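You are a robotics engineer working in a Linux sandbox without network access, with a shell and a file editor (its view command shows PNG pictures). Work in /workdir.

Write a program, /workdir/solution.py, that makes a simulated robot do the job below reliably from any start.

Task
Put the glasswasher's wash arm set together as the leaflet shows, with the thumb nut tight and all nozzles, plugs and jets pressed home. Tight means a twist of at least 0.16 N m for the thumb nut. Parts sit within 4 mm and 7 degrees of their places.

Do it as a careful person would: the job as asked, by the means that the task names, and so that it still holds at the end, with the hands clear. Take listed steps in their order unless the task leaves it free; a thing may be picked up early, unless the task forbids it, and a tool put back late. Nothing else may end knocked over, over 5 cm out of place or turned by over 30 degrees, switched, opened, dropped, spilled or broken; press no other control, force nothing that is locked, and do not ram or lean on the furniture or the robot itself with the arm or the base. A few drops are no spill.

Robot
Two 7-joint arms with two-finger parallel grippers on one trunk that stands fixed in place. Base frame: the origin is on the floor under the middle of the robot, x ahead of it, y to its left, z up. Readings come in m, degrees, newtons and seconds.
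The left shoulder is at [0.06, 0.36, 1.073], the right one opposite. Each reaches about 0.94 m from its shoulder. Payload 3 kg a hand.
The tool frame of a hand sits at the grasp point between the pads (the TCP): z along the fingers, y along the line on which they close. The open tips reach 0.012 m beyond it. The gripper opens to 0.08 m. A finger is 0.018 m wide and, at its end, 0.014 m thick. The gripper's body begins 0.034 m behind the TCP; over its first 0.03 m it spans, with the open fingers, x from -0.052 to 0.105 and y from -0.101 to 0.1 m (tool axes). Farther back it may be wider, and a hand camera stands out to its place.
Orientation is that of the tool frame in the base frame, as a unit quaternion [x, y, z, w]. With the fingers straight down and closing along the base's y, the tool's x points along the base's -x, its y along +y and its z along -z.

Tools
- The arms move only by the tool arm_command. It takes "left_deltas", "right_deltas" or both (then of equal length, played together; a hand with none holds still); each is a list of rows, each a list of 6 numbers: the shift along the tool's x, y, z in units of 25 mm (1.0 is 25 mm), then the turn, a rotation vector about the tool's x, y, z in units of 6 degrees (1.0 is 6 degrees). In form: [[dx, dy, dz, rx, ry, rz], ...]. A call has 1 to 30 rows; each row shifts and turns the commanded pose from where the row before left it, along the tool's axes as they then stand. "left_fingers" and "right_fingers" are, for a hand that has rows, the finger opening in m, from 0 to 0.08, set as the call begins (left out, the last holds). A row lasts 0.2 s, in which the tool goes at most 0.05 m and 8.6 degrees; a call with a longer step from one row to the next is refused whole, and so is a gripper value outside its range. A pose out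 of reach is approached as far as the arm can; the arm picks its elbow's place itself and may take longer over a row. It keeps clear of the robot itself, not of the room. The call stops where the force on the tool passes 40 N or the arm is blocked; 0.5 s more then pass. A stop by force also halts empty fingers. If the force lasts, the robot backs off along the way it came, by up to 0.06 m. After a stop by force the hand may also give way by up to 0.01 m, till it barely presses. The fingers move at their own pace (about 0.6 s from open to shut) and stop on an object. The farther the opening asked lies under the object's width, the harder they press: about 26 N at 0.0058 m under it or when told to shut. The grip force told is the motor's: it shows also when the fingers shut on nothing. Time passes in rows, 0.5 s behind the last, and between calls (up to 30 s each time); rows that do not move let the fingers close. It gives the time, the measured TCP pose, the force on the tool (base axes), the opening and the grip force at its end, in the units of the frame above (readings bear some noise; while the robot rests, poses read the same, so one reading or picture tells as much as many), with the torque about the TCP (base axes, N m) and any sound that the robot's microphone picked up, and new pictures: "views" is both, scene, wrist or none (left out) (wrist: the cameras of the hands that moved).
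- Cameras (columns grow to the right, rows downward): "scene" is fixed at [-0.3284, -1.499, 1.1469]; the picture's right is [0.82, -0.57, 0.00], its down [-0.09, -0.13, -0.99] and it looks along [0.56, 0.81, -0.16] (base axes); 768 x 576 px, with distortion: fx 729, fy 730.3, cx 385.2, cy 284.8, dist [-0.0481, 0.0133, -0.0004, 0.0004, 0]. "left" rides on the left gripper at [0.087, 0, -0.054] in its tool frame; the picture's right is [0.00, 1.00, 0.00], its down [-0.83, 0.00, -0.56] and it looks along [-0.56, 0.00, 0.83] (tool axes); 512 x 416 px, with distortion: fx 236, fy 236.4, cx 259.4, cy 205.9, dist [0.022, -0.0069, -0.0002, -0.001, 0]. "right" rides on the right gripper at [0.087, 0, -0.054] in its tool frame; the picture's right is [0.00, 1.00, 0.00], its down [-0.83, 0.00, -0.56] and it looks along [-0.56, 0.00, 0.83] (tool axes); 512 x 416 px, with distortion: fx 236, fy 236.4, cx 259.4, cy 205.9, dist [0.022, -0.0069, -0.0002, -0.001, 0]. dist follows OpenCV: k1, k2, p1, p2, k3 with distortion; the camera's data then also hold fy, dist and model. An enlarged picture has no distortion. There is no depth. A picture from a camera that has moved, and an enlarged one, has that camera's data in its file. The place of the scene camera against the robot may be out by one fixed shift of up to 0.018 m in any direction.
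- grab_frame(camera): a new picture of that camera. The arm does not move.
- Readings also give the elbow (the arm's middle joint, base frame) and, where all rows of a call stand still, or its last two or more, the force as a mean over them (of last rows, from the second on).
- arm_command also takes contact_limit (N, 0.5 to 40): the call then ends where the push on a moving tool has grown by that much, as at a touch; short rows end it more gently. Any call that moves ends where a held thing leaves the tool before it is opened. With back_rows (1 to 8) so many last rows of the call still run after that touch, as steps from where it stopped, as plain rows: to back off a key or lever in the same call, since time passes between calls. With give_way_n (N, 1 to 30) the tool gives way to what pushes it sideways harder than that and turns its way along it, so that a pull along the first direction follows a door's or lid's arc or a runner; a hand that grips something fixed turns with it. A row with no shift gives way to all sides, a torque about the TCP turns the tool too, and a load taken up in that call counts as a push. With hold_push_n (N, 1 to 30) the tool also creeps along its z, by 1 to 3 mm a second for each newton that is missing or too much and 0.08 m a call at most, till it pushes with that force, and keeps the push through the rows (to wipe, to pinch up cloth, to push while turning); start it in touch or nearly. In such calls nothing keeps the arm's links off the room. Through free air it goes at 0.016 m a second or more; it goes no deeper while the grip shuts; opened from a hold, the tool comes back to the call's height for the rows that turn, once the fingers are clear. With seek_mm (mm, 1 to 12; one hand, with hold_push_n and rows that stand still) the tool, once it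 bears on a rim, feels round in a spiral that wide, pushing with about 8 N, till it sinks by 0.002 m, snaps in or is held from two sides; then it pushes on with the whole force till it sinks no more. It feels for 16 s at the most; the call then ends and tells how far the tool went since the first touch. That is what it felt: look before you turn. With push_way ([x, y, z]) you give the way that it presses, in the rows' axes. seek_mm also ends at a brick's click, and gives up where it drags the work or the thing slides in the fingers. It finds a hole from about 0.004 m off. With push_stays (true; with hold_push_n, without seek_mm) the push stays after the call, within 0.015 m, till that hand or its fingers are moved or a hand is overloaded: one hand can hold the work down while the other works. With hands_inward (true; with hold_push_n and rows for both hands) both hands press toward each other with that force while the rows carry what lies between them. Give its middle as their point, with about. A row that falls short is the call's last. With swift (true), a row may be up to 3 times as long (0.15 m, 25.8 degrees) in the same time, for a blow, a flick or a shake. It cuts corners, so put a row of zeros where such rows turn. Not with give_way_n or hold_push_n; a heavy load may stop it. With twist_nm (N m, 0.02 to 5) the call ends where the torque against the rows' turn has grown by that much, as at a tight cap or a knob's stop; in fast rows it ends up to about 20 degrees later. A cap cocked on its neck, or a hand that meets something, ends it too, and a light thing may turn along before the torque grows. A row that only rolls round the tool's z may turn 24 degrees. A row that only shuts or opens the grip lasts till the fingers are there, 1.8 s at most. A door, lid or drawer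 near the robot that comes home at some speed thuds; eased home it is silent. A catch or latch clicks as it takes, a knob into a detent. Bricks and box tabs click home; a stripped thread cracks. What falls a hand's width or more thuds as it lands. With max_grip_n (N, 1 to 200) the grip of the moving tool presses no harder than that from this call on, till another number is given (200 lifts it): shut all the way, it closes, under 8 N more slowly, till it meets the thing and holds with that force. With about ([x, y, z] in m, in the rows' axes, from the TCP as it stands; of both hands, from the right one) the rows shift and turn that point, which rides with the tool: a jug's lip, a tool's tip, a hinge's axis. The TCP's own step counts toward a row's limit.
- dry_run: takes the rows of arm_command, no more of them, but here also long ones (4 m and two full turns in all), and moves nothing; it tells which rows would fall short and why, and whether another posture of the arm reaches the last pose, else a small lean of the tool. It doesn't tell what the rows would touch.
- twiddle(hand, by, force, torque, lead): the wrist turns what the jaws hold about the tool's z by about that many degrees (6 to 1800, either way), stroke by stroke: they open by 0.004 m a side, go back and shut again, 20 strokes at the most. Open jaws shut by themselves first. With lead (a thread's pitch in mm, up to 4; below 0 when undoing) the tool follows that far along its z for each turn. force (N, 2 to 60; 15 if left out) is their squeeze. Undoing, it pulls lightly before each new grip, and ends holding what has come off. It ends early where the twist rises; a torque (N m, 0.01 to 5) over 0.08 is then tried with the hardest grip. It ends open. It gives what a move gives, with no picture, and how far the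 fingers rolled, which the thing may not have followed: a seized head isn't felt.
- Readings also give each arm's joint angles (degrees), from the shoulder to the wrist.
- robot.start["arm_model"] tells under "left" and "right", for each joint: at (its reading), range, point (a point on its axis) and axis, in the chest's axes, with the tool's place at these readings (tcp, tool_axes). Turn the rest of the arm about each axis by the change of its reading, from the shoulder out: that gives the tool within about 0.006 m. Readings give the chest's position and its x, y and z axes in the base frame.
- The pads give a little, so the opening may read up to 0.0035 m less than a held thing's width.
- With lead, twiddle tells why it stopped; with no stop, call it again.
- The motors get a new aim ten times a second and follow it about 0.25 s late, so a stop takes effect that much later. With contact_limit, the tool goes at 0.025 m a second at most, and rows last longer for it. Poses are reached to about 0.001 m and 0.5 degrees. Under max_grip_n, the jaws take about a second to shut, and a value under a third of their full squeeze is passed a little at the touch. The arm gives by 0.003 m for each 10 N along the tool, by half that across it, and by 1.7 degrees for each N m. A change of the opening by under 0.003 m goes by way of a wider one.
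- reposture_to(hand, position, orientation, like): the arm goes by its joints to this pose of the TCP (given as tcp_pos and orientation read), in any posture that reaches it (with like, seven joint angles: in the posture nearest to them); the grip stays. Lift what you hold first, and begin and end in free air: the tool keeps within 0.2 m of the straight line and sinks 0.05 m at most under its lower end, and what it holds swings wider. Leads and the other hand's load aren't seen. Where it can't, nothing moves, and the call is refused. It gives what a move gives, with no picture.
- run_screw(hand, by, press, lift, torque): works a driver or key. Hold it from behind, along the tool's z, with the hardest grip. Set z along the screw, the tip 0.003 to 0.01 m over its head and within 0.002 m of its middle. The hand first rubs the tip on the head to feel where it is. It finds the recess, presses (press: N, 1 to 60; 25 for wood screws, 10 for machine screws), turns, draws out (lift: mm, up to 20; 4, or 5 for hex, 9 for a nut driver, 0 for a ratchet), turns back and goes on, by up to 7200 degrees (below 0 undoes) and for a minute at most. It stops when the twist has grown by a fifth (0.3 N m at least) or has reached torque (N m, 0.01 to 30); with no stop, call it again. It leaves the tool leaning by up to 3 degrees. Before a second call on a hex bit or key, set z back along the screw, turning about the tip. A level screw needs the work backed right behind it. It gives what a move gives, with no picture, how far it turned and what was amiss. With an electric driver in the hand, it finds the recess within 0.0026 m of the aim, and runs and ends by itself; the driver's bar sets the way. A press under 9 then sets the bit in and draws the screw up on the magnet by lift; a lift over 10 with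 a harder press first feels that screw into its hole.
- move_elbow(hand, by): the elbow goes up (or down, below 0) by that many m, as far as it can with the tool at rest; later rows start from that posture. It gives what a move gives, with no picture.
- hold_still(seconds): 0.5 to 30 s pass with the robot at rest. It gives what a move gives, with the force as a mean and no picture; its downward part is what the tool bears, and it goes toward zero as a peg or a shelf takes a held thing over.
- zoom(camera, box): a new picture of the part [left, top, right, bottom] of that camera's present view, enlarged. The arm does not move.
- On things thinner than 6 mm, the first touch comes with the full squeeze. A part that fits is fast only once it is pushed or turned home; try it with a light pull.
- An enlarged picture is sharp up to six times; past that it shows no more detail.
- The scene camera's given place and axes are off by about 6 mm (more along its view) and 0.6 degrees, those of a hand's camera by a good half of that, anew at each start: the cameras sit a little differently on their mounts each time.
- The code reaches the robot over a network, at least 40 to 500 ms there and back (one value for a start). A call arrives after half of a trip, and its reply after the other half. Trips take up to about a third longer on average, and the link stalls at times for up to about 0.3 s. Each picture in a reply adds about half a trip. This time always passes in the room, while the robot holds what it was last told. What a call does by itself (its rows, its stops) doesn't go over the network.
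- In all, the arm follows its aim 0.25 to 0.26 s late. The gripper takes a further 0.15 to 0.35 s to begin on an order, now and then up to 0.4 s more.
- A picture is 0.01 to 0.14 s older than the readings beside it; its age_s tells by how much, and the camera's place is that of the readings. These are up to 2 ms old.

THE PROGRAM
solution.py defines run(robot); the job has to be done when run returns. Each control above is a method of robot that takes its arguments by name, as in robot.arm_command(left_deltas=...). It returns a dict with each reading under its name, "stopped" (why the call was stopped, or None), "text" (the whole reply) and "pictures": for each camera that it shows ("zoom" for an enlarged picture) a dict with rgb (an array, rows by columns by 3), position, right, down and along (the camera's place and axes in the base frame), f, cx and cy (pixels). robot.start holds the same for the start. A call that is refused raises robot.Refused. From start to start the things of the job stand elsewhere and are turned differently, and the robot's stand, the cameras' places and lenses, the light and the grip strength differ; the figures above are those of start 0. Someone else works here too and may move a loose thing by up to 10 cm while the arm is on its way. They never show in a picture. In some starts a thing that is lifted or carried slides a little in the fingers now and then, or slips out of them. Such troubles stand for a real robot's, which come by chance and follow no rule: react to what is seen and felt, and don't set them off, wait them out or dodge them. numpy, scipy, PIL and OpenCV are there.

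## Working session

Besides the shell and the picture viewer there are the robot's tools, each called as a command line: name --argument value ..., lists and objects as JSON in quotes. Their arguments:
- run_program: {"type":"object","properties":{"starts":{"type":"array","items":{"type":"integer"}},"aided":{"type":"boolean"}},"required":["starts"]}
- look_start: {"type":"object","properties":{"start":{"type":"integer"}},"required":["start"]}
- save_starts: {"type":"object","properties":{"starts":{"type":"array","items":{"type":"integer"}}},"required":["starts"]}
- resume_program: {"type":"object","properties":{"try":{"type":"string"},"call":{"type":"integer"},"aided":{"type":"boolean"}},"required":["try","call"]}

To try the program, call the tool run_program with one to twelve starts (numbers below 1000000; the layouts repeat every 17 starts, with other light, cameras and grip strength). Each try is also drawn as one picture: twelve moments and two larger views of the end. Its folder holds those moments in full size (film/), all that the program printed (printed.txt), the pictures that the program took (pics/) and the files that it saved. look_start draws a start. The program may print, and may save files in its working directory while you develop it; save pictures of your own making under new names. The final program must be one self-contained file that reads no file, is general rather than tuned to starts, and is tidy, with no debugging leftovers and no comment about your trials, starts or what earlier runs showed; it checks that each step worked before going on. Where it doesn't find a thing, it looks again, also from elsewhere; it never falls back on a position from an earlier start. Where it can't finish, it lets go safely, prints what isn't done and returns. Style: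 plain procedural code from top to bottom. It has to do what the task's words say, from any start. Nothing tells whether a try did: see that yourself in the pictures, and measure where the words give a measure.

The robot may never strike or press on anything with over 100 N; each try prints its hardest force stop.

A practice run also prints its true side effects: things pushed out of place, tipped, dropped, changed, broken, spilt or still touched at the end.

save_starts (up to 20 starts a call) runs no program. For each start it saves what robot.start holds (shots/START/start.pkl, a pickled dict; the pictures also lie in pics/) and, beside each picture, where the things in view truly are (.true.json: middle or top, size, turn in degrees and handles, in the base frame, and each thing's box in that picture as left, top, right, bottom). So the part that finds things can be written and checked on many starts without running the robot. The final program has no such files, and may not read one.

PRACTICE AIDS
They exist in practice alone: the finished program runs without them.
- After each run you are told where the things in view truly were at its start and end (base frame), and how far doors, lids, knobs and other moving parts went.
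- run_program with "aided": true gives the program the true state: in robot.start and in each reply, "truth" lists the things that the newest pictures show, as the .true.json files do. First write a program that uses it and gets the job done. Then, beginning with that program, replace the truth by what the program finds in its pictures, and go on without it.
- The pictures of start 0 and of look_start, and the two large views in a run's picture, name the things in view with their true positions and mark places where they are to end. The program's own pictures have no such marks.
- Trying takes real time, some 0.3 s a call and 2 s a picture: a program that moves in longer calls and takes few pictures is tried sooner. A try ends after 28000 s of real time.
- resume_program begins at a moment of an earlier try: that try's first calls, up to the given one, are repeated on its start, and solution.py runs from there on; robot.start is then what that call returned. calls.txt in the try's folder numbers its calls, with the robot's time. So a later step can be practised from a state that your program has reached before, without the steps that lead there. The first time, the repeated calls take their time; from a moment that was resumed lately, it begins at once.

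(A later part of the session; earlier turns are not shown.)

```bash
cd /workdir && cat src/50_room* src/70_plan*
```

```text
# ---------------------------------------------------------------- keeping clear of things

# The palm, the box on its back, the camera's strut, the camera, the flange and the wrist (tool frame).
HAND_BODY = np.array([[(-20, -101, -105), (20, 101, -34)], [(-52, -18, -80), (-20, 18, -43)],
                      [(20, -8, -100), (75, 8, -60)], [(72, -15, -82), (105, 15, -46)],
                      [(-52, -98, -150), (52, 98, -100)], [(-66, -66, -280), (66, 66, -150)]]) * MM
TRAY_HALF = np.array([165, 135]) * MM
TRAY_FLOOR = 4 * MM
TRAY_RIM = 11 * MM
TRAY = make_shape(lines=[*[((-150, y, 11), (150, y, 11)) for y in (-135, 135)],
                         *[((x, -120, 11), (x, 120, 11)) for x in (-165, 165)]])


def box_skin(low, high, spacing=5 * MM):
    """Points on the faces of a box."""
    counts = np.ceil((np.subtract(high, low)) / spacing).astype(int) + 1
    grid = np.stack(np.meshgrid(*map(np.linspace, low, high, counts)), axis=-1).reshape(-1, 3)
    return grid[(np.isclose(grid, low) | np.isclose(grid, high)).any(axis=1)]


def circle(radius, z, spacing=4 * MM):
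    angles = np.linspace(0, 2 * np.pi, int(2 * np.pi * radius / spacing) + 4, endpoint=False)
    return np.column_stack([radius * np.cos(angles), radius * np.sin(angles), np.full(len(angles), z)])


def skin(kind):
    """Points on the surface of a part, in its own frame."""
    shape = SHAPES[kind]
    if "skin" not in shape:
        points = [box_skin(low, high, 6 * MM) for low, high in shape["boxes"]]
        for a, b in zip(shape["profile"], shape["profile"][1:]):
            points += [circle(*ring) for ring in np.linspace(b, a, int(np.linalg.norm(b - a) / (7 * MM)) + 1, False)]
        shape["skin"] = np.vstack(points + [circle(*ring) for ring in shape["profile"][:1]])
    return shape["skin"]


def bounds(kind):
    return np.array([skin(kind).min(axis=0), skin(kind).max(axis=0)])


def width_of(kind):
    return 2 * bounds(kind)[1, 1]


def section_of(kind):
    """An arm's width and height, without its saddle."""
    return SHAPES[kind]["boxes"][0, 1, 1:] * [2, 1]


def stem_of(kind):
    return SHAPES[kind]["profile"][2, 1]


def middle_of(thing):
    return apply(thing["place"], bounds(thing["kind"]).mean(axis=0))


def furnish(trays):
    """Notes the trays, with their rims, ribs and sockets, and the leaflet that stands behind them."""
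    table = np.mean([tray[2, 3] for tray in trays.values()])
    trays = {side: pose([*tray[:2, 3], table], tray[:3, :3]) for side, tray in trays.items()}
    across = trays["left"][:3, 3] - trays["right"][:3, 3]
    station = pose(trays["right"][:3, 3] + across / 2, turn(UP, bearing(across) - 90))
    rim = box_skin((*-TRAY_HALF, 0), (*TRAY_HALF, 4 * MM), 4 * MM)
    rim = rim[(np.abs(rim[:, :2]) > TRAY_HALF - 6 * MM).any(axis=1) & (rim[:, 2] > 0)] + [0, 0, 8 * MM]
    ribs = [box_skin(np.array([x - 4, near, 12]) * MM, np.array([x + 4, far, 12]) * MM)
            for x in (-85, 85) for near, far in ((-8, 31), (59, 109))]
    sockets = [circle((11 if abs(x + y) == 180 else 8.5) * MM, 16 * MM) + np.array([x, y, 0]) * MM
               for x in (-105, -35, 35, 105) for y in (-75, 0, 75)]
    sheet = box_skin((0, -0.213, 0), (0, 0.213, 0.305), 0.012) @ turn([0, 1, 0], 30).T
    foot = box_skin((0, -0.213, 6 * MM), (0.19, 0.213, 6 * MM), 0.012)
    bench.update(station=station, trays=trays, table=table)
    bench["leaflet"] = apply(station, np.vstack([sheet, foot]) + [TRAY_HALF[0], 0, 0])
    bench["fixed"] = np.vstack([apply(trays["left"], np.vstack([rim, *ribs])),
                                apply(trays["right"], np.vstack([rim, *sockets])), bench["leaflet"]])


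def floor_at(points):
    """The height of the table, the tray or the hub's foot under these points."""
    height = np.zeros(np.shape(points)[:-1])
    for tray in bench["trays"].values():
        height[(np.abs(apply(inverse(tray), points)[..., :2]) < TRAY_HALF).all(axis=-1)] = TRAY_FLOOR
    for hub in things_of("hub"):
        height[np.linalg.norm(apply(inverse(hub["place"]), points)[..., :2], axis=-1) < 73 * MM] = 12 * MM
    return bench["table"] + height


def things_of(kind):
    return [thing for thing in bench["things"] if thing["kind"] == kind]


def put_at(thing, place):
    """Notes a thing's new place. What is mounted on it goes along."""
    change = place @ inverse(thing["place"])
    thing["place"] = place
    for other in bench["things"]:
        if other.get("on") is thing:
            put_at(other, change @ other["place"])


def loose(kind):
    return [thing for thing in things_of(kind) if not thing.get("on") and not thing.get("held")]


def mounted(kind):
    return [thing for thing in things_of(kind) if thing.get("on")]


def load_of(hand):
    return next((thing for thing in bench["things"] if thing.get("held") == hand), None)


def standing(but=None):
    """All things that are not in a hand."""
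    return [thing for thing in bench["things"] if thing is not but and not thing.get("held")]


def forget(thing):
    bench["things"] = [other for other in bench["things"] if other is not thing]


def lose(thing):
    """Gives up a thing that is not where it should be, so that the next survey looks for it."""
    forget(thing)
    raise Trouble(f"the {thing['kind']} is not where it was")


def check_hold(hand):
    """Gives up a load that is no longer between the fingers."""
    thing = load_of(hand)
    if thing and opening(hand) < 0.6 * thing["grip"]:
        forget(thing)
        raise Trouble(f"the {thing['kind']} has slipped out of the fingers")


def obstacles(but=None):
    """Points on everything that stands on the table."""
    return np.vstack([bench["fixed"]] + [apply(thing["place"], skin(thing["kind"])) for thing in standing(but)])


def gap(boxes, place, points, enough=0.03):
    """The least distance from the points to boxes that stand at this place, or enough if it is more."""
    local = apply(inverse(place), points)
    near = ((local > boxes[:, 0].min(axis=0) - enough) & (local < boxes[:, 1].max(axis=0) + enough)).all(axis=1)
    beyond = np.maximum(boxes[:, 0] - local[near, None], local[near, None] - boxes[:, 1])
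    distances = np.linalg.norm(np.maximum(beyond, 0), axis=-1) + np.minimum(beyond.max(axis=-1), 0)
    return distances.min(initial=enough)


def corners_of(boxes):
    return np.vstack([np.where(choice, boxes[:, 1], boxes[:, 0]) for choice in itertools.product((0, 1), repeat=3)])


def floor_gap(tool, boxes):
    corners = apply(tool, corners_of(boxes))
    return (corners[:, 2] - floor_at(corners)).min()


def off_floor(tool, width):
    """This tool pose, raised as far as the hand needs to clear the floor."""
    lowest = min(floor_gap(tool, HAND_BODY) - 2 * MM, floor_gap(tool, finger_blocks(width)[[0, 3]] * MM) - 0.5 * MM)
    return shifted(tool, max(-lowest, 0) * UP)


def clearances(tool, width, points, load=None):
    """How near the hand's body comes to these points or the table, and how near the fingers and their load come."""
    body = min(floor_gap(tool, HAND_BODY), gap(HAND_BODY, tool, points))
    fingers = gap(finger_blocks(width) * MM, tool, points)
    if load:
        fingers = min(fingers, gap(bounds(load["kind"])[None], tool @ load["in hand"], points))
    return body, fingers


def twist(hand, tool):
    """How far the arm's last joint is from the middle of its range at this pose."""
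    return heading(hand, tool) - bearing(tool[:3, 3] - shoulder(hand)) + 45 * SIDE[hand]


def strain(hand, tool):
    """A cost for how awkward this pose is for the arm. It is infinite out of reach."""
    turned, length = abs(twist(hand, tool)) / 150, stretch(hand, tool)
    outward = tool[:2, 2] @ unit((tool[:3, 3] - shoulder(hand))[:2])
    if turned > 1 or length > 0.715 or outward > 0.83:
        return np.inf
    across = -SIDE[hand] * tool[1, 3]
    excess = np.maximum([(length - 0.66) / 0.04, (length - 0.7) / 0.005, (across - 0.1) / 0.1, (outward - 0.65) / 0.15], 0)
    failures = sum(distance(tool, other) < 0.07 and np.trace(tool[:3, :3].T @ other[:3, :3]) > 2.8
                   for other in rig["failed"][hand])
    return 0.5 * turned ** 2 + turned ** 6 + excess @ excess + 5 * failures


def crowding(room, wanted):
    """A cost for having only this much room. It is infinite where things touch."""
    return np.inf if room < 0.5 * MM else 8 * (max(wanted - room, 0) / wanted) ** 3


def effort(hand, tool, width, points, bound=np.inf, load=None):
    """A cost for coming down to this pose from above. The reckoning ends once it passes the bound."""
    cost = strain(hand, tool)
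    for lift, share in ((0, 1), (0.025, 0.2), (0.06, 0.2)):
        if cost >= bound:
            return np.inf
        body, fingers = clearances(shifted(tool, lift * UP), width, points, load)
        cost += share * (crowding(body, 12 * MM) + crowding(fingers, 5 * MM))
    return cost


def easiest(hand, tools, width, points, bound=np.inf):
    """The tool pose of the least effort among these, as (effort, pose)."""
    best = (np.inf, None)
    for tool in sorted(tools, key=lambda tool: strain(hand, tool)):
        best = min(best, (effort(hand, tool, width, points, min(best[0], bound)), tool), key=first)
    return best


def route(hand, goal, width):
    """The shortest way to the goal that keeps clear of everything, as a list of poses."""
    start, points, load = rig["aim"][hand], obstacles(), load_of(hand)
    wanted = min(0.022, *(min(clearances(end, width, points, load)) - 1 * MM for end in (start, goal)))
    front = bench["station"][0, 3] + 0.03
    ways = []
    for rise, fall, round_front in itertools.product(np.arange(0, 0.25, 0.03), np.arange(0, 0.25, 0.03), (0, 1)):
        way = [shifted(start, rise * UP), shifted(goal, fall * UP), goal]
        if round_front:
            way[1:1] = [shifted(p, [min(front - p[0, 3], 0), 0, 0]) for p in way[:2]]
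        ways.append((sum(map(distance, [start] + way, way)) + 0.5 * (rise + fall), way))
    best, most = None, -np.inf
    for _, way in sorted(ways, key=first):
        spare = 0
        for step in path(hand, start, way, 0.025, 10)[1:]:
            near_end = min(distance(step, start), distance(step, goal)) < 0.05
            spare = min(spare, min(clearances(step, width, points, load)) - (wanted if near_end else 0.022),
                        0.717 - stretch(hand, step))
            if spare <= most:
                break
        if spare > most:
            best, most = way, spare
        if most >= 0:
            break
    return [b for a, b in zip([start] + best, best) if not np.allclose(a, b)] or [goal]


def fail_at(hand, tool, reason):
    """Notes a pose as one to be shunned in later plans, and reports the trouble."""
    rig["failed"][hand].append(tool)
    raise Trouble(reason)


def parking_pose(hand):
    return pose([0.33, 0.47 * SIDE[hand], bench["table"] + 0.33], hand_rotation())


def unwind(hand):
    """Gives the arm a plain posture again, well away from the bench."""
    aside = parking_pose(hand)
    move(hand, *route(hand, aside, opening(hand)), rest=1)
    call("reposture_to", hand=hand, position=[float(v) for v in aside[:3, 3]], orientation=[0.0, 1.0, 0.0, 0.0],
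         like=[0, -36, 0, 150, 0, 65, 0])
    rig["aim"][hand] = tcp(hand)


def go(hand, goal, fingers=None):
    """Takes the hand through free air to the goal."""
    if np.abs(rig["reading"][hand + "_joint angles"][0:3:2]).max() > 110:
        unwind(hand)
    stopped = move(hand, *route(hand, goal, max(opening(hand), fingers or 0)), rest=1, fingers=fingers)
    check_hold(hand)
    if stopped:
        fail_at(hand, goal, f"the {hand} hand was stopped on its way ({stopped})")


def park(hand):
    if distance(rig["aim"][hand], parking_pose(hand)) > 0.02:
        go(hand, parking_pose(hand))


def travel(hand, goal, fingers=None):
    park(OTHER[hand])
    go(hand, goal, fingers)


# ---------------------------------------------------------------- choosing how to take and to fit a part

# How high (mm) the fingertips stay above the underside of a part that stands upright.
TIPS = {"strainer": 12, "ring": 1.8, "wash arm": 4, "rinse arm": 3, "nut": 15, "nozzle": 13, "plug": 13, "jet": 12}
# The parts that may be let go above their seat, with a cost for each metre that they then have to fall.
DROP_COSTS = {"strainer": 250, "ring": 30}
YAWS = range(0, 360, 15)
FLIP = pose(rotation=turn([1, 0, 0], 180))
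NUT_START_TURN = 225
SPARE_OPENING = 9 * MM
TIPPING_ROLL = 29


def roll_of(place):
    """How far an arm is rolled about its length."""
    return np.degrees(np.arctan2(place[2, 1], place[2, 2]))


def on_its_side(thing):
    return thing["kind"] in ARMS and abs(roll_of(thing["place"])) > 55


def span(thing, tool):
    """How wide a thing is between the fingers of a hand at this pose."""
    return np.ptp(apply(inverse(tool) @ thing["place"], skin(thing["kind"]))[:, 1])


def pinch(over, rotation, tips):
    """The tool pose with the middle of the pads over this point and the fingertips' lowest corner at this height."""
    middle = tips + 9 * MM * (abs(rotation[2, 0]) + abs(rotation[2, 2]))
    return pose(np.array([over[0], over[1], middle]) - 3 * MM * rotation[:, 2], rotation)


def flat_arm_grasps(arm):
    """Ways to grip an arm beside its bore, so that the bore is in sight of the camera."""
    ways = []
    for yaw, pitch, aside, rise in itertools.product((0, 180), (0, -12, 10), (0.03, 0.042), (0, 3 * MM)):
        tool = arm["place"] @ pinch(aside * level(yaw), hand_rotation(yaw, pitch), TIPS[arm["kind"]] * MM + rise)
        ways.append((abs(pitch) / 15 + 30 * (aside - 0.03) + 100 * rise, [tool]))
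    return ways


def rolled_arm_grasps(arm):
    """Ways to grip an arm that leans on something or lies on its side. The hand may lean along with it."""
    axis, roll = arm["place"][:3, 0], roll_of(arm["place"])
    leans, depths = ((0,), (-3,)) if on_its_side(arm) else ((15, 8, 0), (4, 2, -0.5, -3))
    ways = []
    for lean, depth, aside, yaw in itertools.product(leans, depths, (0, -0.03, 0.03, -0.06, 0.06), (0, 180)):
        frame = pose(middle_of(arm) + aside * axis, turn(axis, lean * np.sign(roll)))
        tool = frame @ pinch(0 * UP, hand_rotation(bearing(axis) + yaw), -depth * MM)
        raised = off_floor(tool, span(arm, tool) + SPARE_OPENING)
        ways.append((10 * abs(aside) + (depths[0] - depth + distance(raised, tool) / MM) ** 2 / 8, [raised]))
    return ways


def upright_grasps(thing, pitches):
    """Ways to grip a part that stands. A lifted gaze costs more, as the camera then sees the part edge-on."""
    tips = TIPS[thing["kind"]] * MM
    return [((pitch / 22) ** 2 + max(pitch, 0) / 8 + 400 * rise,
             [thing["place"] @ pinch(0 * UP, hand_rotation(yaw, pitch), tips + rise) for yaw in YAWS])
            for rise in (0, 3 * MM) for pitch in pitches]


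def upside_down_grasps(thing):
    """Ways to grip a part that stands on its head. Leaning ones allow it to be laid on its side."""
    crown = thing["place"] @ pose(bounds(thing["kind"])[1, 2] * UP) @ FLIP
    return [(100 * tips + 6 * (pitch == 0), [crown @ pinch(0 * UP, hand_rotation(yaw, pitch), tips) for yaw in YAWS])
            for pitch in (-45, 28, 0) for tips in (2 * MM, 5 * MM)]


def leaning_grasps(peg):
    """Ways to grip a lying peg's head with the hand leaning so far that the peg can be turned upright."""
    head = apply(peg["place"], UP * (stem_of(peg["kind"]) + 11 * MM))
    return [(cost, [pinch(head, hand_rotation(bearing(peg["place"][:3, 2]) + yaw, pitch), floor_at(head) + 1.2 * MM)])
            for cost, yaw, pitch in ((0, 0, -45), (0.5, 180, 27))]


def lying_grasps(thing):
    """Ways to get a lying part out of a tight spot: across it, askew or end to end, and off its middle or high up."""
    kind, axis, middle = thing["kind"], thing["place"][:3, 2], middle_of(thing)
    floor = floor_at(middle)
    leans = ((0, 0), (-20, 0), (0, -10), (0, 10))
    shifts = ((0, 0), (0, -3.5), (0, 3.5), (-4, 0), (4, 0))
    ways = []
    for skew, (pitch, roll), shift, tips in itertools.product((0, 90, -25, 25), leans, shifts, (1.2, 4.5, 8.8)):
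        cost = np.hypot(*shift) / 4 + abs(roll) / 10 + (skew != 0) + 12 * (tips * MM / width_of(kind)) ** 3
        for yaw in bearing(axis) + skew + np.array([0, 180]):
            over = middle + 4 * MM * axis * (skew != 90) + turn(UP, yaw)[:, :2] @ shift * MM
            tool = pinch(over, hand_rotation(yaw, pitch, roll), floor + tips * MM)
            ways.append((cost, [off_floor(tool, width_of(kind) + SPARE_OPENING) if roll else tool]))
    return sorted(ways, key=first)


def grasps(thing, direct):
    """Ways to grip a thing, as (cost, tool poses that hold it alike). From a direct one it can be fitted at once."""
    kind, rest = thing["kind"], attitude(thing["place"])
    if kind in ARMS and abs(roll_of(thing["place"])) < 20:
        return flat_arm_grasps(thing)
    if kind in ARMS:
        return [] if direct else rolled_arm_grasps(thing)
    if rest == "lying":
        return (leaning_grasps(thing) if kind in PEGS else []) + ([] if direct else lying_grasps(thing))
    if rest == "upside down" and kind in (*PEGS, "nut"):
        return [] if direct else upside_down_grasps(thing)
    return upright_grasps(thing, [0] if direct and kind == "nut" else [0, 12, -12, 24, -24, -36, -47])


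def open_seats(kind, any_hole):
    """Where the next part of this kind may go, as (cost, what it goes on, pose). Inner holes are filled first."""
    if kind in PEGS:
        holes = [(distance(seat, arm["place"]), arm, seat) for arm, seat in empty_holes(kind)]
        return [(0, arm, seat) for radius, arm, seat in holes if any_hole or radius < holes[0][0] + 0.01]
    hub = things_of("hub")[0]
    height = [z for name, z in STACK if name == kind][len(mounted(kind))]
    seat = shifted(hub["place"], height * MM * UP)
    if kind == "wash arm":
        return [(spread_cost(seat, yaw), hub, pose(seat[:3, 3], turn(UP, yaw))) for yaw in range(0, 180, 15)]
    if kind == "rinse arm":
        wash = mounted("wash arm")[0]
        return [(0, wash, pose(seat[:3, 3], wash["place"][:3, :3] @ turn(UP, 90)))]
    return [(0, hub, seat)]


def spread_cost(seat, yaw):
    """A cost for having the wash arm at this bearing: its ends should be alike in reach and not hang over loose parts."""
    place = pose(seat[:3, 3], turn(UP, yaw))
    reach = abs(level(yaw) @ unit((seat[:3, 3] - shoulder("right")) * [1, 1, 0]))
    covered = 0
    for thing in bench["things"]:
        if thing["kind"] in (*PEGS, "ring", "nut") and not thing.get("on"):
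            x, y = np.abs(apply(inverse(place), thing["place"][:3, 3])[:2])
            covered += min(np.hypot(max(x - 0.146, 0), y), np.hypot(x, max(y - 0.122, 0))) < 0.055
    return 4 * reach ** 2 + 0.4 * covered + crowding(gap(bounds("wash arm")[None], place, bench["leaflet"]), 0.02)


def release_lift(thing, seat):
    """How far above its seat a part must be let go, lest the spindle meet the palm."""
    spindle = skin("spindle") + [*seat[:2, 3], bench["table"]]
    tool, lift = seat @ inverse(thing["in hand"]), 0.0
    while thing["kind"] in DROP_COSTS and gap(HAND_BODY, shifted(tool, lift * UP), spindle) < 3.5 * MM:
        lift += 2 * MM
    return lift


def view_cost(hand, tool, seat, arm, points):
    """A cost for the view of a hole: it is best along the arm, and nothing should stand in the way."""
    hole, eye = seat[:3, 3] + 0.011 * UP, camera_at(hand, shifted(tool, 0.012 * UP))[:3, 3]
    sight = np.array([[(-1 * MM, -1 * MM, 0.012), (1 * MM, 1 * MM, np.linalg.norm(eye - hole))]])
    above = points[points[:, 2] > hole[2]]
    blocked = gap(sight, pose(hole, turn_between(UP, eye - hole)), above) < 1 * MM
    return 1.5 * (tool[:3, 1] @ arm["place"][:3, 0]) ** 2 + 3 * blocked


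def fit_to_mount(thing):
    """Whether a part is held square enough to be brought to its seat."""
    kind, axes = thing["kind"], thing["in hand"][:3, :3]
    if thing.get("askew") or (kind in ARMS and abs(axes[1, 2]) > np.sin(np.radians(5))):
        return False
    return angle_between(axes[:, 2], -UP) < (4 if kind == "nut" else 68 if kind in PEGS else 50)


def best_seat(hand, thing, points, bound=np.inf):
    """The easiest seat for a part held like this, as (cost, what it goes on, the part's pose there)."""
    kind, grip = thing["kind"], inverse(thing["in hand"])
    sideways = angle_between(thing["in hand"][:3, 2], -UP) > 40
    options = []
    for cost, base, seat in open_seats(kind, sideways) if fit_to_mount(thing) else ():
        lift = 0.013 if kind == "nut" else 3.5 * MM if sideways and kind in PEGS else release_lift(thing, seat)
        if kind in DROP_COSTS:
            cost += DROP_COSTS[kind] * lift
            points = points[np.linalg.norm(points[:, :2] - seat[:2, 3], axis=1) > 8 * MM]
        for spin in (0, 180) if kind in ARMS else YAWS:
            place = seat @ pose(rotation=turn(UP, spin))
            tool = shifted(place @ grip, lift * UP)
            turned = strain(hand, tool @ pose(rotation=turn(UP, NUT_START_TURN))) / 4 if kind == "nut" else 0
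            if kind != "nut" or 85 < twist(hand, tool) < 135:
                options.append((cost + turned + strain(hand, tool), cost + turned, base, place, tool))
    best = (np.inf, None, None)
    for least, cost, base, place, tool in sorted(options, key=first):
        if least >= min(best[0], bound):
            break
        cost += effort(hand, tool, width_of(kind) + 6 * MM, points, min(best[0], bound) - cost)
        if kind in PEGS and cost < best[0]:
            cost += view_cost(hand, tool, place, base, points)
        best = min(best, (cost, base, place), key=first)
    return best


def best_grasp(thing, direct):
    """The easiest grip of a loose thing, as (cost, hand, tool pose). A direct one also reckons with fitting it."""
    points = obstacles(but=thing)
    best = (np.inf, None, None)
    for (cost, tools), hand in itertools.product(grasps(thing, direct), HANDS):
        if cost < best[0]:
            more, tool = easiest(hand, tools, span(thing, tools[0]) + SPARE_OPENING, points, best[0] - cost)
            cost += more
            if direct and cost < best[0]:
                held = {**thing, "in hand": inverse(tool) @ thing["place"]}
                cost += best_seat(hand, held, points, best[0] - cost)[0]
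            best = min(best, (cost, hand, tool), key=first)
    return best


def best_spin(planner):
    """The planner's best result, and by how many degrees the mounted arms should be turned first to get it."""
    best, chosen = planner(), 0
    best_cost = best[0]
    for wash in mounted("wash arm"):
        home = wash["place"]
        for spin in (25, -25, 50, -50, 80, -80):
            bother = 3 + abs(spin) / 80
            put_at(wash, home @ pose(rotation=turn(UP, spin)))
            if best_cost > bother + 2 and gap(bounds("wash arm")[None], wash["place"], bench["leaflet"]) > 8 * MM:
                plan = planner()
                if plan[0] + bother < best_cost:
                    best, best_cost, chosen = plan, plan[0] + bother, spin
        put_at(wash, home)
    return best, chosen


def lies_on_table(kind, place):
    return on_table(apply(place, corners_of(bounds(kind)[None])), 0.025).all()


def laying_lean(thing):
    """The hand's pitch and roll for putting its load down, and what will point up (tool frame) once that rests.

    An arm that is held on its side is set down so far rolled that it can be eased over onto its back.
    """
    axes = thing["in hand"][:3, :3]
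    if thing["kind"] in ARMS:
        roll = -TIPPING_ROLL * np.sign(axes[1, 2]) * (abs(axes[1, 2]) > 0.82)
        return -wrap(np.degrees(np.arctan2(axes[2, 0], axes[0, 0])), 180), roll, axes[:, 2]
    upright = np.degrees(np.arctan2(-axes[0, 2], -axes[2, 2])) if abs(axes[1, 2]) < 0.7 else 0
    pitch = upright if -52 < upright < 34 or thing["kind"] in DROP_COSTS else upright - 90 * np.sign(upright)
    pitch = np.clip(pitch, -47, 30)
    return pitch, 0, hand_rotation(0, pitch)[2]


def retake_cost(thing, points, bound):
    """A cost for taking up again a part that rests like this."""
    return min((cost + easiest(hand, tools, width_of(thing["kind"]) + SPARE_OPENING, points, bound)[0]
                for cost, tools in grasps(thing, True) for hand in HANDS), default=0)


def best_resting_place(hand, thing):
    """Where to put a part down so that it can be taken up again to be fitted, as (tool pose, the part's pose)."""
    kind, points, width = thing["kind"], obstacles(), opening(hand) + SPARE_OPENING
    pitch, roll, upward = laying_lean(thing)
    best = (np.inf, None, None)
    for spot_cost, spot in free_spots(tcp(hand)[:3, 3])[:150]:
        if spot_cost + 1.5 > best[0]:
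            break
        for yaw in range(0, 360, 30):
            rotation = hand_rotation(yaw, pitch, roll)
            held = rotation @ thing["in hand"][:3, :3]
            tool = off_floor(rested(kind, spot, held) @ inverse(thing["in hand"]), width)
            cost = spot_cost + effort(hand, tool, width, points, best[0] - spot_cost, thing)
            middle = spot + 0.012 * np.sign(roll) * unit(rotation[:, 1] * [1, 1, 0])
            place = rested(kind, middle, turn_between(rotation @ upward, UP) @ held)
            if cost < best[0] and lies_on_table(kind, place):
                cost += retake_cost({"kind": kind, "place": place}, points, best[0] - cost)
                best = min(best, (cost, tool, place), key=first)
    if best[1] is None:
        raise Trouble(f"there is no room to put the {kind} down")
    return best[1:]
```

```bash
cd /workdir && cat src/80_handle* 
```

```text
# ---------------------------------------------------------------- taking parts up and putting them down

def outline_points(kind, place):
    """The points of a part that a picture of it should take in. Of an arm, that is its middle."""
    return apply(place, corners_of(np.clip(bounds(kind), -0.065, 0.065)[None]))


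def held_place(hand):
    return tcp(hand) @ load_of(hand)["in hand"]


def hole_support(kind, place, views):
    return edge_support(dict(SHAPES[kind], lines=[]), place, views)


def examine_turned(thing, view):
    """The pose of a loose part other than an arm, and the support for it."""
    kind, expected, middle = thing["kind"], thing["place"], middle_of(thing)
    starts, spread, blockers = [(0.0, expected)], (6, 6, 0), others_near(thing)
    if kind in PEGS or attitude(expected) != "upright":
        seen = patches(view, kind, [other for other in standing() if other.get("on")])
        patch = min(seen, key=lambda patch: np.linalg.norm(patch["point"] - middle), default=None)
        if patch is None or np.linalg.norm(patch["point"] - middle) > 0.03:
            lose(thing)
        poses, spread = resting_poses(kind, [patch]), (2, 2, 0)
        starts = [entry for entry in poses if attitude(entry[1]) != "lying"]
        starts += [entry for entry in poses if attitude(entry[1]) == "lying"][:3]
    fits = []
    for agreement, start in starts:
        swivel = 8 * (attitude(start) == "lying")
        place, support = fit(SHAPES[kind], start, [view], spread, (0, 0, swivel), blockers=blockers)
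        fits.append((support + agreement + 0.08 * (start[:3, 2] @ expected[:3, 2]), place, support))
    _, place, support = max(fits, key=first)
    leaning, better = fit(SHAPES[kind], place, [view], (2, 2, 3), (11, 11, 0), blockers=blockers)
    return (leaning, better) if better > support + 0.12 else (place, support)


def examine(thing, views):
    """Finds how a loose thing really rests, from close views. Tells whether that is much as expected."""
    kind, expected = thing["kind"], thing["place"]
    if kind in ARMS:
        spreads = ((2, 1.5, 1), 1.5) if thing.get("inspected") else (6, (8, 2.5, 2.5))
        axes = turn(UP, bearing(expected[:3, 0]))
        place, support = fit(SHAPES[kind], expected, views, *spreads, axes, others_near(thing))
        seen = support > 0.55 and (on_its_side(thing) or hole_support(kind, place, views) > 0.3)
    else:
        place, support = examine_turned(thing, views[0])
        seen = support > 0.4
    if not seen or (support < 0.7 and colour_match(kind, place, views[0]) < 0.8):
        lose(thing)
    thing["place"] = place
    return distance(place, expected) < 8 * MM and angle_between(place[:3, 2], expected[:3, 2]) < 15


def fit_side(arm, views):
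    """How sure it is that views from the side show a rolled arm, and its pose. Only its upper face has blind holes."""
    kind, middle = arm["kind"], middle_of(arm)
    bar, holes = dict(SHAPES[kind], rims=[]), dict(SHAPES[kind], lines=[], rims=SHAPES[kind]["rims"][1:])
    flat = rolled(kind, arm["place"], -roll_of(arm["place"]))
    fits = []
    for roll, aside in itertools.product((90, 35, -35), (0, -0.013, 0.013)):
        start = rested(kind, middle + aside * flat[:3, 1], rolled(kind, flat, roll)[:3, :3])
        place, support = fit(bar, start, views, (7, 7, 3), (8, 2, 2), flat[:3, :3])
        for flip in (0, 180) if roll == 90 else (0,):
            placed, seen = fit(holes, rolled(kind, place, flip), views, (16, 0.7, 0.7), 0, flat[:3, :3])
            fits.append((support + (seen - 0.45) * (seen > 0), placed))
    return max(fits, key=first)


def inspect_side(arm):
    """Looks across an arm that lies on its side, to see which way its holes face."""
    kind, middle, points = arm["kind"], middle_of(arm), obstacles()
    views = []
    for side in (-90, 90):
        tools = [pose(middle + 0.09 * UP, hand_rotation(bearing(arm["place"][:3, 0]) + side + skew, pitch))
                 for pitch in (0, 15, -15) for skew in (0, -20, 20)]
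        cost, tool, hand = min(((*easiest(hand, tools, 0.08, points), hand) for hand in HANDS), key=first)
        if np.isfinite(cost):
            travel(hand, tool, 0.08)
            views.append(look(hand, apply(arm["place"], [[-0.11, 0, 0], [0.11, 0, 0]])))
    if not views:
        raise Trouble(f"the {kind} is out of reach")
    sure, arm["place"] = fit_side(arm, views)
    arm["inspected"] = True
    if sure < 0.8:
        lose(arm)


def descend(hand, tool):
    """Lowers the open fingers round a thing."""
    ease_down(hand, tool, (30, 24))
    for pace, limit in ((6, 5), (2, 4)):
        move(hand, tool, pace=pace * MM, rest=1, contact_limit=limit)
        if tcp(hand)[2, 3] < tool[2, 3] + 3.5 * MM:
            return
    fail_at(hand, tool, "the fingers met something on their way down")


def clamped(thing, tool):
    """Where the flat pads bring a thing as they shut: midway between them, with its axis along them."""
    across, middle = tool[:3, 1], middle_of(thing)
    axis = thing["place"][:3, 0 if thing["kind"] in ARMS else 2]
    squared = turn_between(axis, axis - across * (axis @ across) * (abs(axis @ across) < 0.6))
    return pose(middle + across * ((tool[:3, 3] - middle) @ across), squared) @ shifted(thing["place"], -middle)


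def take(hand, thing, tool):
    """Looks at a thing from above the planned grip, and takes it up if it rests as expected."""
    kind, was = thing["kind"], thing["place"]
    travel(hand, shifted(tool, 0.055 * UP), span(thing, tool) + SPARE_OPENING)
    views = [look(hand, outline_points(kind, was), 0.018)]
    if not examine(thing, views):
        return
    planned = shifted(tool, (thing["place"] - was)[:3, 3])
    options = [option for _, tools in grasps(thing, False) for option in tools]
    tool = min(options, key=lambda option: np.linalg.norm((option - planned)[:3] * [1, 1, 1, 20]))
    cramped = np.isinf(effort(hand, tool, span(thing, tool) + SPARE_OPENING, obstacles(but=thing)))
    if cramped and distance(thing["place"], was) > 3 * MM:
        return
    descend(hand, tool)
    if kind in ARMS:
        examine(thing, views + [look(hand, outline_points(kind, thing["place"]))])
    grip = set_fingers(hand, 0)
    view = look(hand, outline_points(kind, thing["place"]), 6 * MM)
    spreads = ((0.7, 1, 0.7), (10, 0.7, 1.5)) if kind in ARMS else ((1.5, 0.8, 0.4), 2)
    axes = turn(UP, bearing(view["tool"][:3, 1]) - 90)
    place, support = fit(SHAPES[kind], clamped(thing, view["tool"]), [view], *spreads, axes)
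    if not 0.7 * min(span(thing, tool), width_of(kind)) < grip < span(thing, tool) + 3 * MM:
        let_go(hand)
        forget(thing)
        fail_at(hand, tool, f"the fingers did not get hold of the {kind}")
    thing.update({"held": hand, "grip": grip, "in hand": inverse(view["tool"]) @ place, "support": support})
    lift_hand(hand, 0.035 if place[2, 3] < bench["table"] + 0.03 else 0.07)
    check_hold(hand)


def look_with_load(hand, points, margin=8 * MM):
    """A view of the hand's load and these points. Notes it if the load has slid in the fingers."""
    check_hold(hand)
    thing = load_of(hand)
    view = look(hand, np.vstack([outline_points(thing["kind"], held_place(hand)), points]), margin)
    shape, start = view["in front"].pop()
    place, support = fit(shape, start, [view], 0.4, (0.3, 0.7, 0.3), view["tool"][:3, :3])
    if support < thing["support"] - 0.1:
        slid, better = fit(shape, start, [view], (6, 0.5, 8), (3, 20, 1), view["tool"][:3, :3])
        if better > support + 0.1:
            place, thing["support"] = slid, better
    thing["in hand"] = inverse(view["tool"]) @ place
    view["in front"].append((shape, place))
    return view


def let_go(hand, lift=0.06):
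    """Opens the fingers a little and lifts the hand."""
    move(hand, rig["aim"][hand], rest=1, fingers=opening(hand) + SPARE_OPENING)
    if load_of(hand):
        load_of(hand)["held"] = None
    lift_hand(hand, lift)


def ease_over(hand):
    """Lets an arm that stands tilted on its edge sink onto its back between the loosened fingers."""
    away = -unit(held_place(hand)[:3, 2] * [1, 1, 0])
    set_fingers(hand, opening(hand) + 6 * MM)
    move(hand, shifted(rig["aim"][hand], 8 * MM * away + 1 * MM * UP), pace=1 * MM, rest=1, contact_limit=6)
    move(hand, shifted(rig["aim"][hand], 10 * MM * away + 8 * MM * UP), pace=2 * MM, fingers=0.03, contact_limit=6)


def put_down(hand):
    """Puts the hand's load on a free spot, turned as near as may be to the way it is wanted."""
    check_hold(hand)
    thing = load_of(hand)
    tool, place = best_resting_place(hand, thing)
    travel(hand, shifted(tool, 0.04 * UP))
    move(hand, shifted(tool, 8 * MM * UP), pace=8 * MM, contact_limit=6)
    move(hand, shifted(tool, -2 * MM * UP), pace=1 * MM, rest=1, contact_limit=2.5)
    if laying_lean(thing)[1]:
        ease_over(hand)
    thing.update(place=place, moves=thing.get("moves", 0) + 1, askew=False, inspected=False)
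    let_go(hand)


def withdraw():
    """Lifts the hands clear and puts down what they hold. A load that is held fast is left where it is."""
    for hand in HANDS:
        thing = load_of(hand)
        low = tcp(hand)[2, 3] < bench["table"] + 0.15
        if low and "force" in str(lift_hand(hand, 0.05, contact_limit=12)) and thing:
            let_go(hand)
            forget(thing)
    for hand in filter(load_of, HANDS):
        put_down(hand)


def track_arm(hand, arm, point):
    """Looks at a mounted arm round this point, notes how far it has turned and returns its pose."""
    view = look_with_load(hand, [point], 0.04) if load_of(hand) else look(hand, [point], 0.045)
    return follow_arm(arm, view, 12, 2)


def spin_arms(degrees):
    """Turns the mounted arms on the spindle, with one of them loose between the open fingers."""
    wash, points = mounted("wash arm")[0], obstacles()
    home = wash["place"]
    shares = np.linspace(0, 1, int(abs(degrees) / 5) + 2)
    spins = [home @ pose(rotation=turn(UP, share * degrees)) @ inverse(home) for share in shares]
    best = (np.inf, None, None, None)
    free_hands = [hand for hand in HANDS if not load_of(hand)]
    for arm, hand in itertools.product([wash, *mounted("rinse arm")], free_hands):
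        radius, tips = (0.113, 0.005) if arm is wash else (0.083, 0.004)
        for end, facing, pitch in itertools.product((0, 180), (0, 180), (0, 15, -15)):
            tools = [spin @ arm["place"] @ pinch(radius * level(end), hand_rotation(facing, pitch), tips) for spin in spins]
            cost = abs(pitch) / 15 + max(strain(hand, tool) for tool in tools)
            cost += effort(hand, tools[0], width_of(arm["kind"]) + SPARE_OPENING, points, best[0] - cost)
            best = min(best, (cost, hand, arm, tools), key=first)
    cost, hand, arm, tools = best
    if not np.isfinite(cost):
        raise Trouble("the arms cannot be turned")
    travel(hand, shifted(tools[0], 0.05 * UP), width_of(arm["kind"]) + SPARE_OPENING)
    track_arm(hand, arm, tools[0][:3, 3])
    tools = [wash["place"] @ inverse(home) @ tool for tool in tools]
    descend(hand, tools[0])
    set_fingers(hand, width_of(arm["kind"]) + 3 * MM)
    stopped = move(hand, *tools[1:], rest=3)
    let_go(hand)
    if stopped:
        fail_at(hand, tools[0], "the hand was stopped while turning the arms")
    put_at(wash, wash["place"] @ pose(rotation=turn(UP, degrees)))
    track_arm(hand, arm, tools[-1][:3, 3])
```

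```bash
cd /workdir && cat src/85_mount*
```

```text
# ---------------------------------------------------------------- putting parts on the spindle

def tool_for(thing, place, lift=0.0):
    """The tool pose that holds the load this far above a place."""
    return shifted(place, lift * UP) @ inverse(thing["in hand"])


def sees_hub(hand):
    """Whether the hand's camera plainly shows the hub where it should be."""
    hub = things_of("hub")[0]
    view = look(hand, apply(hub["place"], circle(0.075, 0.012)), 6 * MM)
    return fit(SHAPES["hub"], hub["place"], [view], (3, 3, 0), 0, blockers=others_near(hub))[1] > 0.47


def sight_spindle(hand, base, seat):
    """Looks at the hand's load and the spindle together. Returns the load's seat as that picture has it."""
    hub = things_of("hub")[0]
    in_saddle = base["kind"] == "wash arm"
    spindle = apply(hub["place"], [0.06 * UP, SPINDLE_TOP * UP])
    view = look_with_load(hand, spindle, 0.03 if in_saddle else 8 * MM)
    start = pose([*seat[:2, 3], hub["place"][2, 3]])
    place, support = fit(SHAPES["spindle"], start, [view], (5, 5, 0), 0, blockers=others_near(hub))
    if support < 0.4 or distance(place, hub["place"]) > 5 * MM:
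        raise Trouble("the hub is not where it was")
    yaw = bearing(base["place"][:3, 0])
    spun = bearing(follow_arm(base, view, 12, 2)[:3, 0]) - yaw if in_saddle else 0
    return pose([*place[:2, 3], seat[2, 3]], turn(UP, spun) @ seat[:3, :3])


def over_spindle(hand, base, seat):
    """Brings the hand's load just above the spindle's tip. Returns its seat as the camera has it."""
    thing = load_of(hand)
    clear = bench["table"] + SPINDLE_TOP - seat[2, 3]
    hover = tool_for(thing, seat, clear + 0.022)
    hides_spindle = thing["kind"] in ARMS or (thing["kind"] == "strainer" and angle_between(hover[:3, 2], -UP) < 20)
    aside = 0.045 * hides_spindle * hover[:3, 1] * np.sign((shoulder(hand) - hover[:3, 3]) @ hover[:3, 1])
    travel(hand, shifted(hover, aside))
    if not sees_hub(hand):
        measure_hub()
        travel(hand, shifted(hover, aside))
    seat = sight_spindle(hand, base, seat)
    ease_down(hand, tool_for(thing, seat, clear), (18, 13, 8))
    if hides_spindle:
        look_with_load(hand, [seat[:3, 3] + clear * UP])
    else:
        seat = sight_spindle(hand, base, seat)
    ease_down(hand, tool_for(thing, seat, clear), (3,))
    return seat


def work_past(hand, seat, shoulder_height):
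    """Eases the load down past a shoulder of the spindle, twisting it if need be. Returns its seat as that was felt."""
    thing = load_of(hand)
    for offset in (0 * UP, *(1.5 * MM * level(yaw) for yaw in (0, 120, 240))):
        felt, height = shifted(seat, offset), shoulder_height + 6 * MM
        for twist_by in (0, 0, 7):
            heights = np.arange(height, shoulder_height - 4 * MM, -0.6 * MM) - seat[2, 3]
            twists = twist_by * np.sin(np.linspace(0, np.pi * (len(heights) // 4), len(heights)))
            tools = [tool_for(thing, felt @ pose(rotation=turn(UP, a)), z) for z, a in zip(heights, twists)]
            if move(hand, *tools, pace=4 * MM, contact_limit=4):
                felt = pose([*(held_place(hand)[:2, 3] + force(hand)[:2] * 0.12 * MM), seat[2, 3]], seat[:3, :3])
            check_hold(hand)
            height = held_place(hand)[2, 3]
            if height < shoulder_height - 0.8 * MM:
                return felt
    raise Trouble(f"the {thing['kind']} caught on the spindle")


def slide_down(hand, seat):
    """Lowers the load along the spindle, as far as the hand can go with it."""
    thing = load_of(hand)
    lift = release_lift(thing, seat)
    shoulder_height = bench["table"] + (BOSS_SHOULDER if thing["kind"] == "strainer" else SPINDLE_SHOULDER)
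    if seat[2, 3] + lift < shoulder_height - 4 * MM:
        seat = work_past(hand, seat, shoulder_height)
    for _ in range(4):
        goal = tool_for(thing, seat, lift or -0.5 * MM)
        move(hand, goal, pace=3 * MM, rest=1, contact_limit=9)
        check_hold(hand)
        if tcp(hand)[2, 3] < goal[2, 3] + 3 * MM:
            return
        seat = pose([*held_place(hand)[:2, 3], seat[2, 3]], seat[:3, :3])


def height_over_seat(hand, kind, seat):
    """How far above its seat a part sits on the spindle, or None if it is not to be seen there."""
    rises = np.arange(0, bench["table"] + SPINDLE_TOP - seat[2, 3], 6 * MM)
    view = look(hand, [outline_points(kind, shifted(seat, rise * UP)) for rise in rises], 0.012)
    blockers, tilt = others_near({"place": seat}), (2, 2, 8 * (kind in ARMS))
    fits = []
    for rise in rises:
        fits.append(fit(SHAPES[kind], shifted(seat, rise * UP), [view], (1.5, 1.5, 3), tilt, seat[:3, :3], blockers))
        if fits[0][1] > 0.7:
            break
    place, support = max(fits, key=second)
    return (place - seat)[2, 3] if support > 0.5 else None


def slide_on(hand, base, seat):
    """Puts the strainer, a ring or an arm on the spindle. One that slips on the way may have landed there, too."""
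    thing = load_of(hand)
    kind = thing["kind"]
    try:
        aim = over_spindle(hand, base, seat)
        seat = pose(seat[:3, 3], aim[:3, :3])
        slide_down(hand, aim)
    except Trouble:
        if load_of(hand):
            raise
    let_go(hand, 0.07)
    forget(thing)
    rise = height_over_seat(hand, kind, seat)
    if rise is None or rise > 3.5 * MM:
        yaw = bearing(seat[:3, 3] - shoulder(hand)) - 45 * SIDE[hand]
        travel(hand, pose(things_of("hub")[0]["place"][:3, 3] + 0.15 * UP, hand_rotation(yaw)), 0.08)
        rise = height_over_seat(hand, kind, seat)
    if rise is None:
        raise Trouble(f"the {kind} is not on the spindle")
    if rise < 3.5 * MM:
        bench["things"].append({"kind": kind, "place": seat, "on": base, "home": True})
    else:
        bench["things"].append({"kind": kind, "place": shifted(seat, rise * UP), "askew": True})


def start_nut(hand, base, seat):
    """Sets the thumb nut on the spindle and turns it until its thread has caught."""
    nut = load_of(hand)
    aim = over_spindle(hand, base, seat)
    if not fit_to_mount(nut):
        raise Trouble("the thumb nut has turned in the fingers")
    axis = [float(v) for v in nut["in hand"][:3, 3]]
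    move(hand, tool_for(nut, aim, 4 * MM), pace=1.5 * MM, rest=1, contact_limit=3)
    call("arm_command", **{hand + "_deltas": [[0, 0, 0, 0, 0, NUT_START_TURN / 90]] * 15}, hold_push_n=4, about=axis)
    rig["aim"][hand] = tcp(hand)
    height = held_place(hand)[2, 3]
    if height > bench["table"] + SPINDLE_TOP - 3 * MM:
        raise Trouble("the thumb nut did not find the spindle")
    nut.update(on=base, place=pose([*seat[:2, 3], max(height, seat[2, 3])]))
    let_go(hand, 0.03)


def tighten_nut():
    """Runs the thumb nut down until it is tight, and feels whether its top is then as low as it should be."""
    nut, hub = mounted("nut")[0], things_of("hub")[0]
    axis = hub["place"][:3, 3]
    hand = min(HANDS, key=lambda hand: np.linalg.norm(shoulder(hand) - axis))
    rotation = hand_rotation(bearing(axis - shoulder(hand)) - 45 * SIDE[hand])
    tool = pinch(axis, rotation, nut["place"][2, 3] + 7 * MM)
    travel(hand, shifted(tool, 0.04 * UP), 0.048)
    ease_down(hand, tool, (24, 12, 0))
    if set_fingers(hand, width_of("nut") - 6 * MM) < width_of("nut") - 4 * MM:
        let_go(hand)
        lose(nut)
    for _ in range(6):
        stopped = call("twiddle", hand=hand, by=1500, force=20, torque=0.25, lead=1.25)["stopped"]
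        if stopped:
            break
    rig["aim"][hand] = tcp(hand)
    hub["measured"] = False
    lift_hand(hand, 0.04)
    seat = shifted(hub["place"], STACK[-1][1] * MM * UP)
    top = pinch(axis, rotation, seat[2, 3] + bounds("nut")[1, 2])
    move(hand, shifted(top, 0.016 * UP), rest=3, fingers=0)
    rise = feel_height(hand, top, 6 * MM)
    nut["place"] = shifted(seat, rise * UP)
    if "twist" not in str(stopped) or rise > 2.5 * MM:
        raise Trouble("the thumb nut is not tight")
    nut["home"] = True


# ---------------------------------------------------------------- putting pegs into their holes

def peg_over_hole(hand, arm, hole, tilt):
    """Looks at the held peg and the hole. Returns the arm's pose, and the peg's foot and the camera as seen from the hole."""
    view = look_with_load(hand, [apply(arm["place"], hole)], 0.025)
    place = follow_arm(arm, view, 4, tilt)
    points = [(view["tool"] @ load_of(hand)["in hand"])[:3, 3], view["camera"][:3, 3]]
    return (place, *(apply(inverse(place), points) - hole))


def press_in(hand):
    """Pushes down, harder if need be, until a peg snaps in, and then eases off. Tells whether it did snap."""
    snaps = rig["snaps"]
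    for newtons in (12, 17):
        if rig["snaps"] == snaps:
            push_down(hand, newtons)
    push_down(hand, 2)
    return rig["snaps"] > snaps


def peg_height(hand, peg):
    """How far a peg in its hole stands proud of its seat. One that is not in its hole is given up."""
    kind, arm = peg["kind"], peg["on"]
    view = look(hand, outline_points(kind, peg["place"]), 0.03)
    seat = follow_arm(arm, view, 8, 2) @ inverse(arm["place"]) @ peg["place"]
    place, _ = fit(SHAPES[kind], shifted(seat, 2 * MM * UP), [view], (0.5, 0.5, 5), 0, blockers=others_near(peg))
    if colour_match(kind, place, view) < 1:
        lose(peg)
    return (place - seat)[2, 3]


def insert(hand, arm, seat):
    """Sets a peg into its hole and presses it home. After a miss it aims nearer to or farther from the camera."""
    peg = load_of(hand)
    kind, stem = peg["kind"], stem_of(peg["kind"])
    on_arm = inverse(arm["place"]) @ seat
    hole = on_arm[:3, 3] + stem * UP
    travel(hand, tool_for(peg, seat, stem + 0.035))
    place = track_arm(hand, arm, apply(arm["place"], hole))
    snaps = rig["snaps"]
    for depth in (0, 0, 1.3, -1.3, 2.6, -2.6):
        offset = depth * MM * level(bearing(tcp(hand)[:3, 1]) - 90)
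        ease_down(hand, shifted(tool_for(peg, place @ on_arm, stem), offset), (16, 12, 8, 4))
        aim = shifted(peg_over_hole(hand, arm, hole, 1.5)[0] @ on_arm, offset)
        ease_down(hand, tool_for(peg, aim, stem), (2.5,))
        move(hand, tool_for(peg, aim, -8 * MM), pace=1.5 * MM, contact_limit=3)
        push_down(hand, 4)
        _, foot, eye = peg_over_hole(hand, arm, hole, 4)
        miss = np.linalg.norm(foot[:2])
        entered = foot[2] < -1.5 * MM and miss < 3 * MM
        centred = miss < 1.3 * MM and angle_between(eye, UP) < 70
        if rig["snaps"] > snaps or ((entered or centred) and press_in(hand)) or (entered and foot[2] < -4 * MM):
            break
        move(hand, tool_for(peg, aim, stem + 0.02), pace=5 * MM)
        place = track_arm(hand, arm, apply(arm["place"], hole))
    else:
        fail_at(hand, tool_for(peg, seat), f"the {kind} did not go into its hole")
    let_go(hand, 0.05)
    peg.update(on=arm, place=arm["place"] @ on_arm)
    peg["home"] = peg_height(hand, peg) < 2 * MM and rig["snaps"] > snaps


def press_home(peg):
    """Presses a peg that stands in its hole home with the tips of the shut fingers."""
    def planner():
        crown, points = apply(peg["place"], bounds(peg["kind"])[1, 2] * UP), obstacles(but=peg)
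        tools = [pinch(crown, hand_rotation(yaw), crown[2] + 3.5 * MM) for yaw in YAWS]
        return min(((*easiest(hand, tools, 0.0, points), hand) for hand in HANDS), key=first)

    (cost, tool, hand), spin = best_spin(planner)
    if spin:
        spin_arms(spin)
        cost, tool, hand = planner()
    if not np.isfinite(cost):
        raise Trouble(f"a {peg['kind']} is out of reach")
    travel(hand, shifted(tool, 0.045 * UP), 0.0)
    was = peg["place"]
    track_arm(hand, peg["on"], was[:3, 3])
    tool = peg["place"] @ inverse(was) @ tool
    ease_down(hand, tool, (14, 8))
    move(hand, shifted(tool, -0.014 * UP), pace=2 * MM, contact_limit=3)
    snapped = press_in(hand)
    move(hand, shifted(tool, 0.04 * UP), pace=0.012, rest=1)
    if peg_height(hand, peg) > (3 if snapped else 2) * MM:
        raise Trouble(f"a {peg['kind']} is not pressed home")
    peg["home"] = True


# ---------------------------------------------------------------- the job

def next_part(kind):
    """The loose part to take next: those that stand upright and near the hub come first."""
    if not loose(kind):
        if mounted("wash arm"):
            spin_arms(35)
        raise Trouble(f"no loose {kind} is to be seen")
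    hub = things_of("hub")[0]["place"]
    return min(loose(kind), key=lambda thing: distance(thing["place"], hub) + (attitude(thing["place"]) != "upright"))


def fetch(thing):
    """One move toward having a thing in hand: a closer look, turning the arms away or taking it up."""
    if on_its_side(thing) and not thing.get("inspected"):
        return inspect_side(thing)
    for direct in (True, False):
        (cost, hand, tool), spin = best_spin(lambda: best_grasp(thing, direct))
        if cost < (12 + 6 * thing.get("moves", 0) if direct else np.inf):
            return spin_arms(spin) if spin else take(hand, thing, tool)
    raise Trouble(f"the {thing['kind']} cannot be gripped where it is")


def bring(hand):
    """One move toward fitting the hand's load. A part that cannot be fitted as it is held is laid down afresh."""
    thing = load_of(hand)
    (cost, base, seat), spin = best_spin(lambda: best_seat(hand, thing, obstacles()))
    if not np.isfinite(cost):
        put_down(hand)
    elif spin:
        spin_arms(spin)
    elif thing["kind"] in PEGS:
        insert(hand, base, seat)
    elif thing["kind"] == "nut":
        start_nut(hand, base, seat)
    else:
        slide_on(hand, base, seat)


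def finished(kind):
    return [thing for thing in mounted(kind) if thing.get("home")]


def add_part(kind, count):
    """Works on until this many parts of a kind are fitted."""
    for _ in range(16):
        holding = [hand for hand in HANDS if load_of(hand)]
        unfinished = [thing for thing in mounted(kind) if not thing.get("home")]
        if len(finished(kind)) >= count:
            return
        if not any(hub.get("measured") for hub in things_of("hub")):
            measure_hub()
        elif holding:
            bring(holding[0])
        elif not unfinished:
            fetch(next_part(kind))
        elif kind == "nut":
            tighten_nut()
        else:
            press_home(unfinished[0])
    raise Trouble(f"the {kind} could not be brought to its place")


def persist(step, *arguments):
    """Does a step. After a trouble it empties the hands, looks the bench over and has another go."""
    for attempt in range(7):
        try:
            if attempt:
                withdraw()
                survey()
            return step(*arguments)
        except (Trouble, rig["robot"].Refused) as trouble:
            print(f"Trouble: {trouble}.")
    raise Trouble("too many attempts have failed")


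def assemble():
    """Follows the leaflet: the stack on the spindle from the bottom up, then nozzles, plugs and jets."""
    get_ready()
    persist(survey)
    persist(feel_table)
    order = [kind for kind, _ in STACK] + [kind for kind in PEGS for _ in range(COUNTS[kind])]
    for index, kind in enumerate(order):
        persist(add_part, kind, order[:index + 1].count(kind))


def stand_clear():
    """Leaves both hands empty and away from the work. Where no free spot is found, a load is set straight down."""
    try:
        withdraw()
    except (Trouble, rig["robot"].Refused):
        for hand in filter(load_of, HANDS):
            move(hand, shifted(tcp(hand), (bench["table"] - tcp(hand)[2, 3]) * UP), pace=5 * MM, contact_limit=3)
            let_go(hand)
    for hand in HANDS:
        try:
            park(hand)
        except (Trouble, rig["robot"].Refused) as trouble:
            print(f"Trouble: {trouble}.")


def run(robot):
    rig.update(robot=robot, reading=robot.start, correction={}, lens={}, mount={}, white={}, snaps=0,
               failed={hand: [] for hand in HANDS})
    bench.update(things=[], surveys=0)
    call("hold_still", seconds=0.5)
    rig["aim"] = {hand: tcp(hand) for hand in HANDS}
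    try:
        assemble()
        print("The wash arm set is together.")
    except (Trouble, robot.Refused) as trouble:
        left = [f"{count - len(finished(kind))} x {kind}" for kind, count in COUNTS.items()
                if kind != "hub" and len(finished(kind)) < count]
        print(f"Stopped: {trouble}. Not fitted: {', '.join(left)}.")
    if "table" in bench:
        stand_clear()
```

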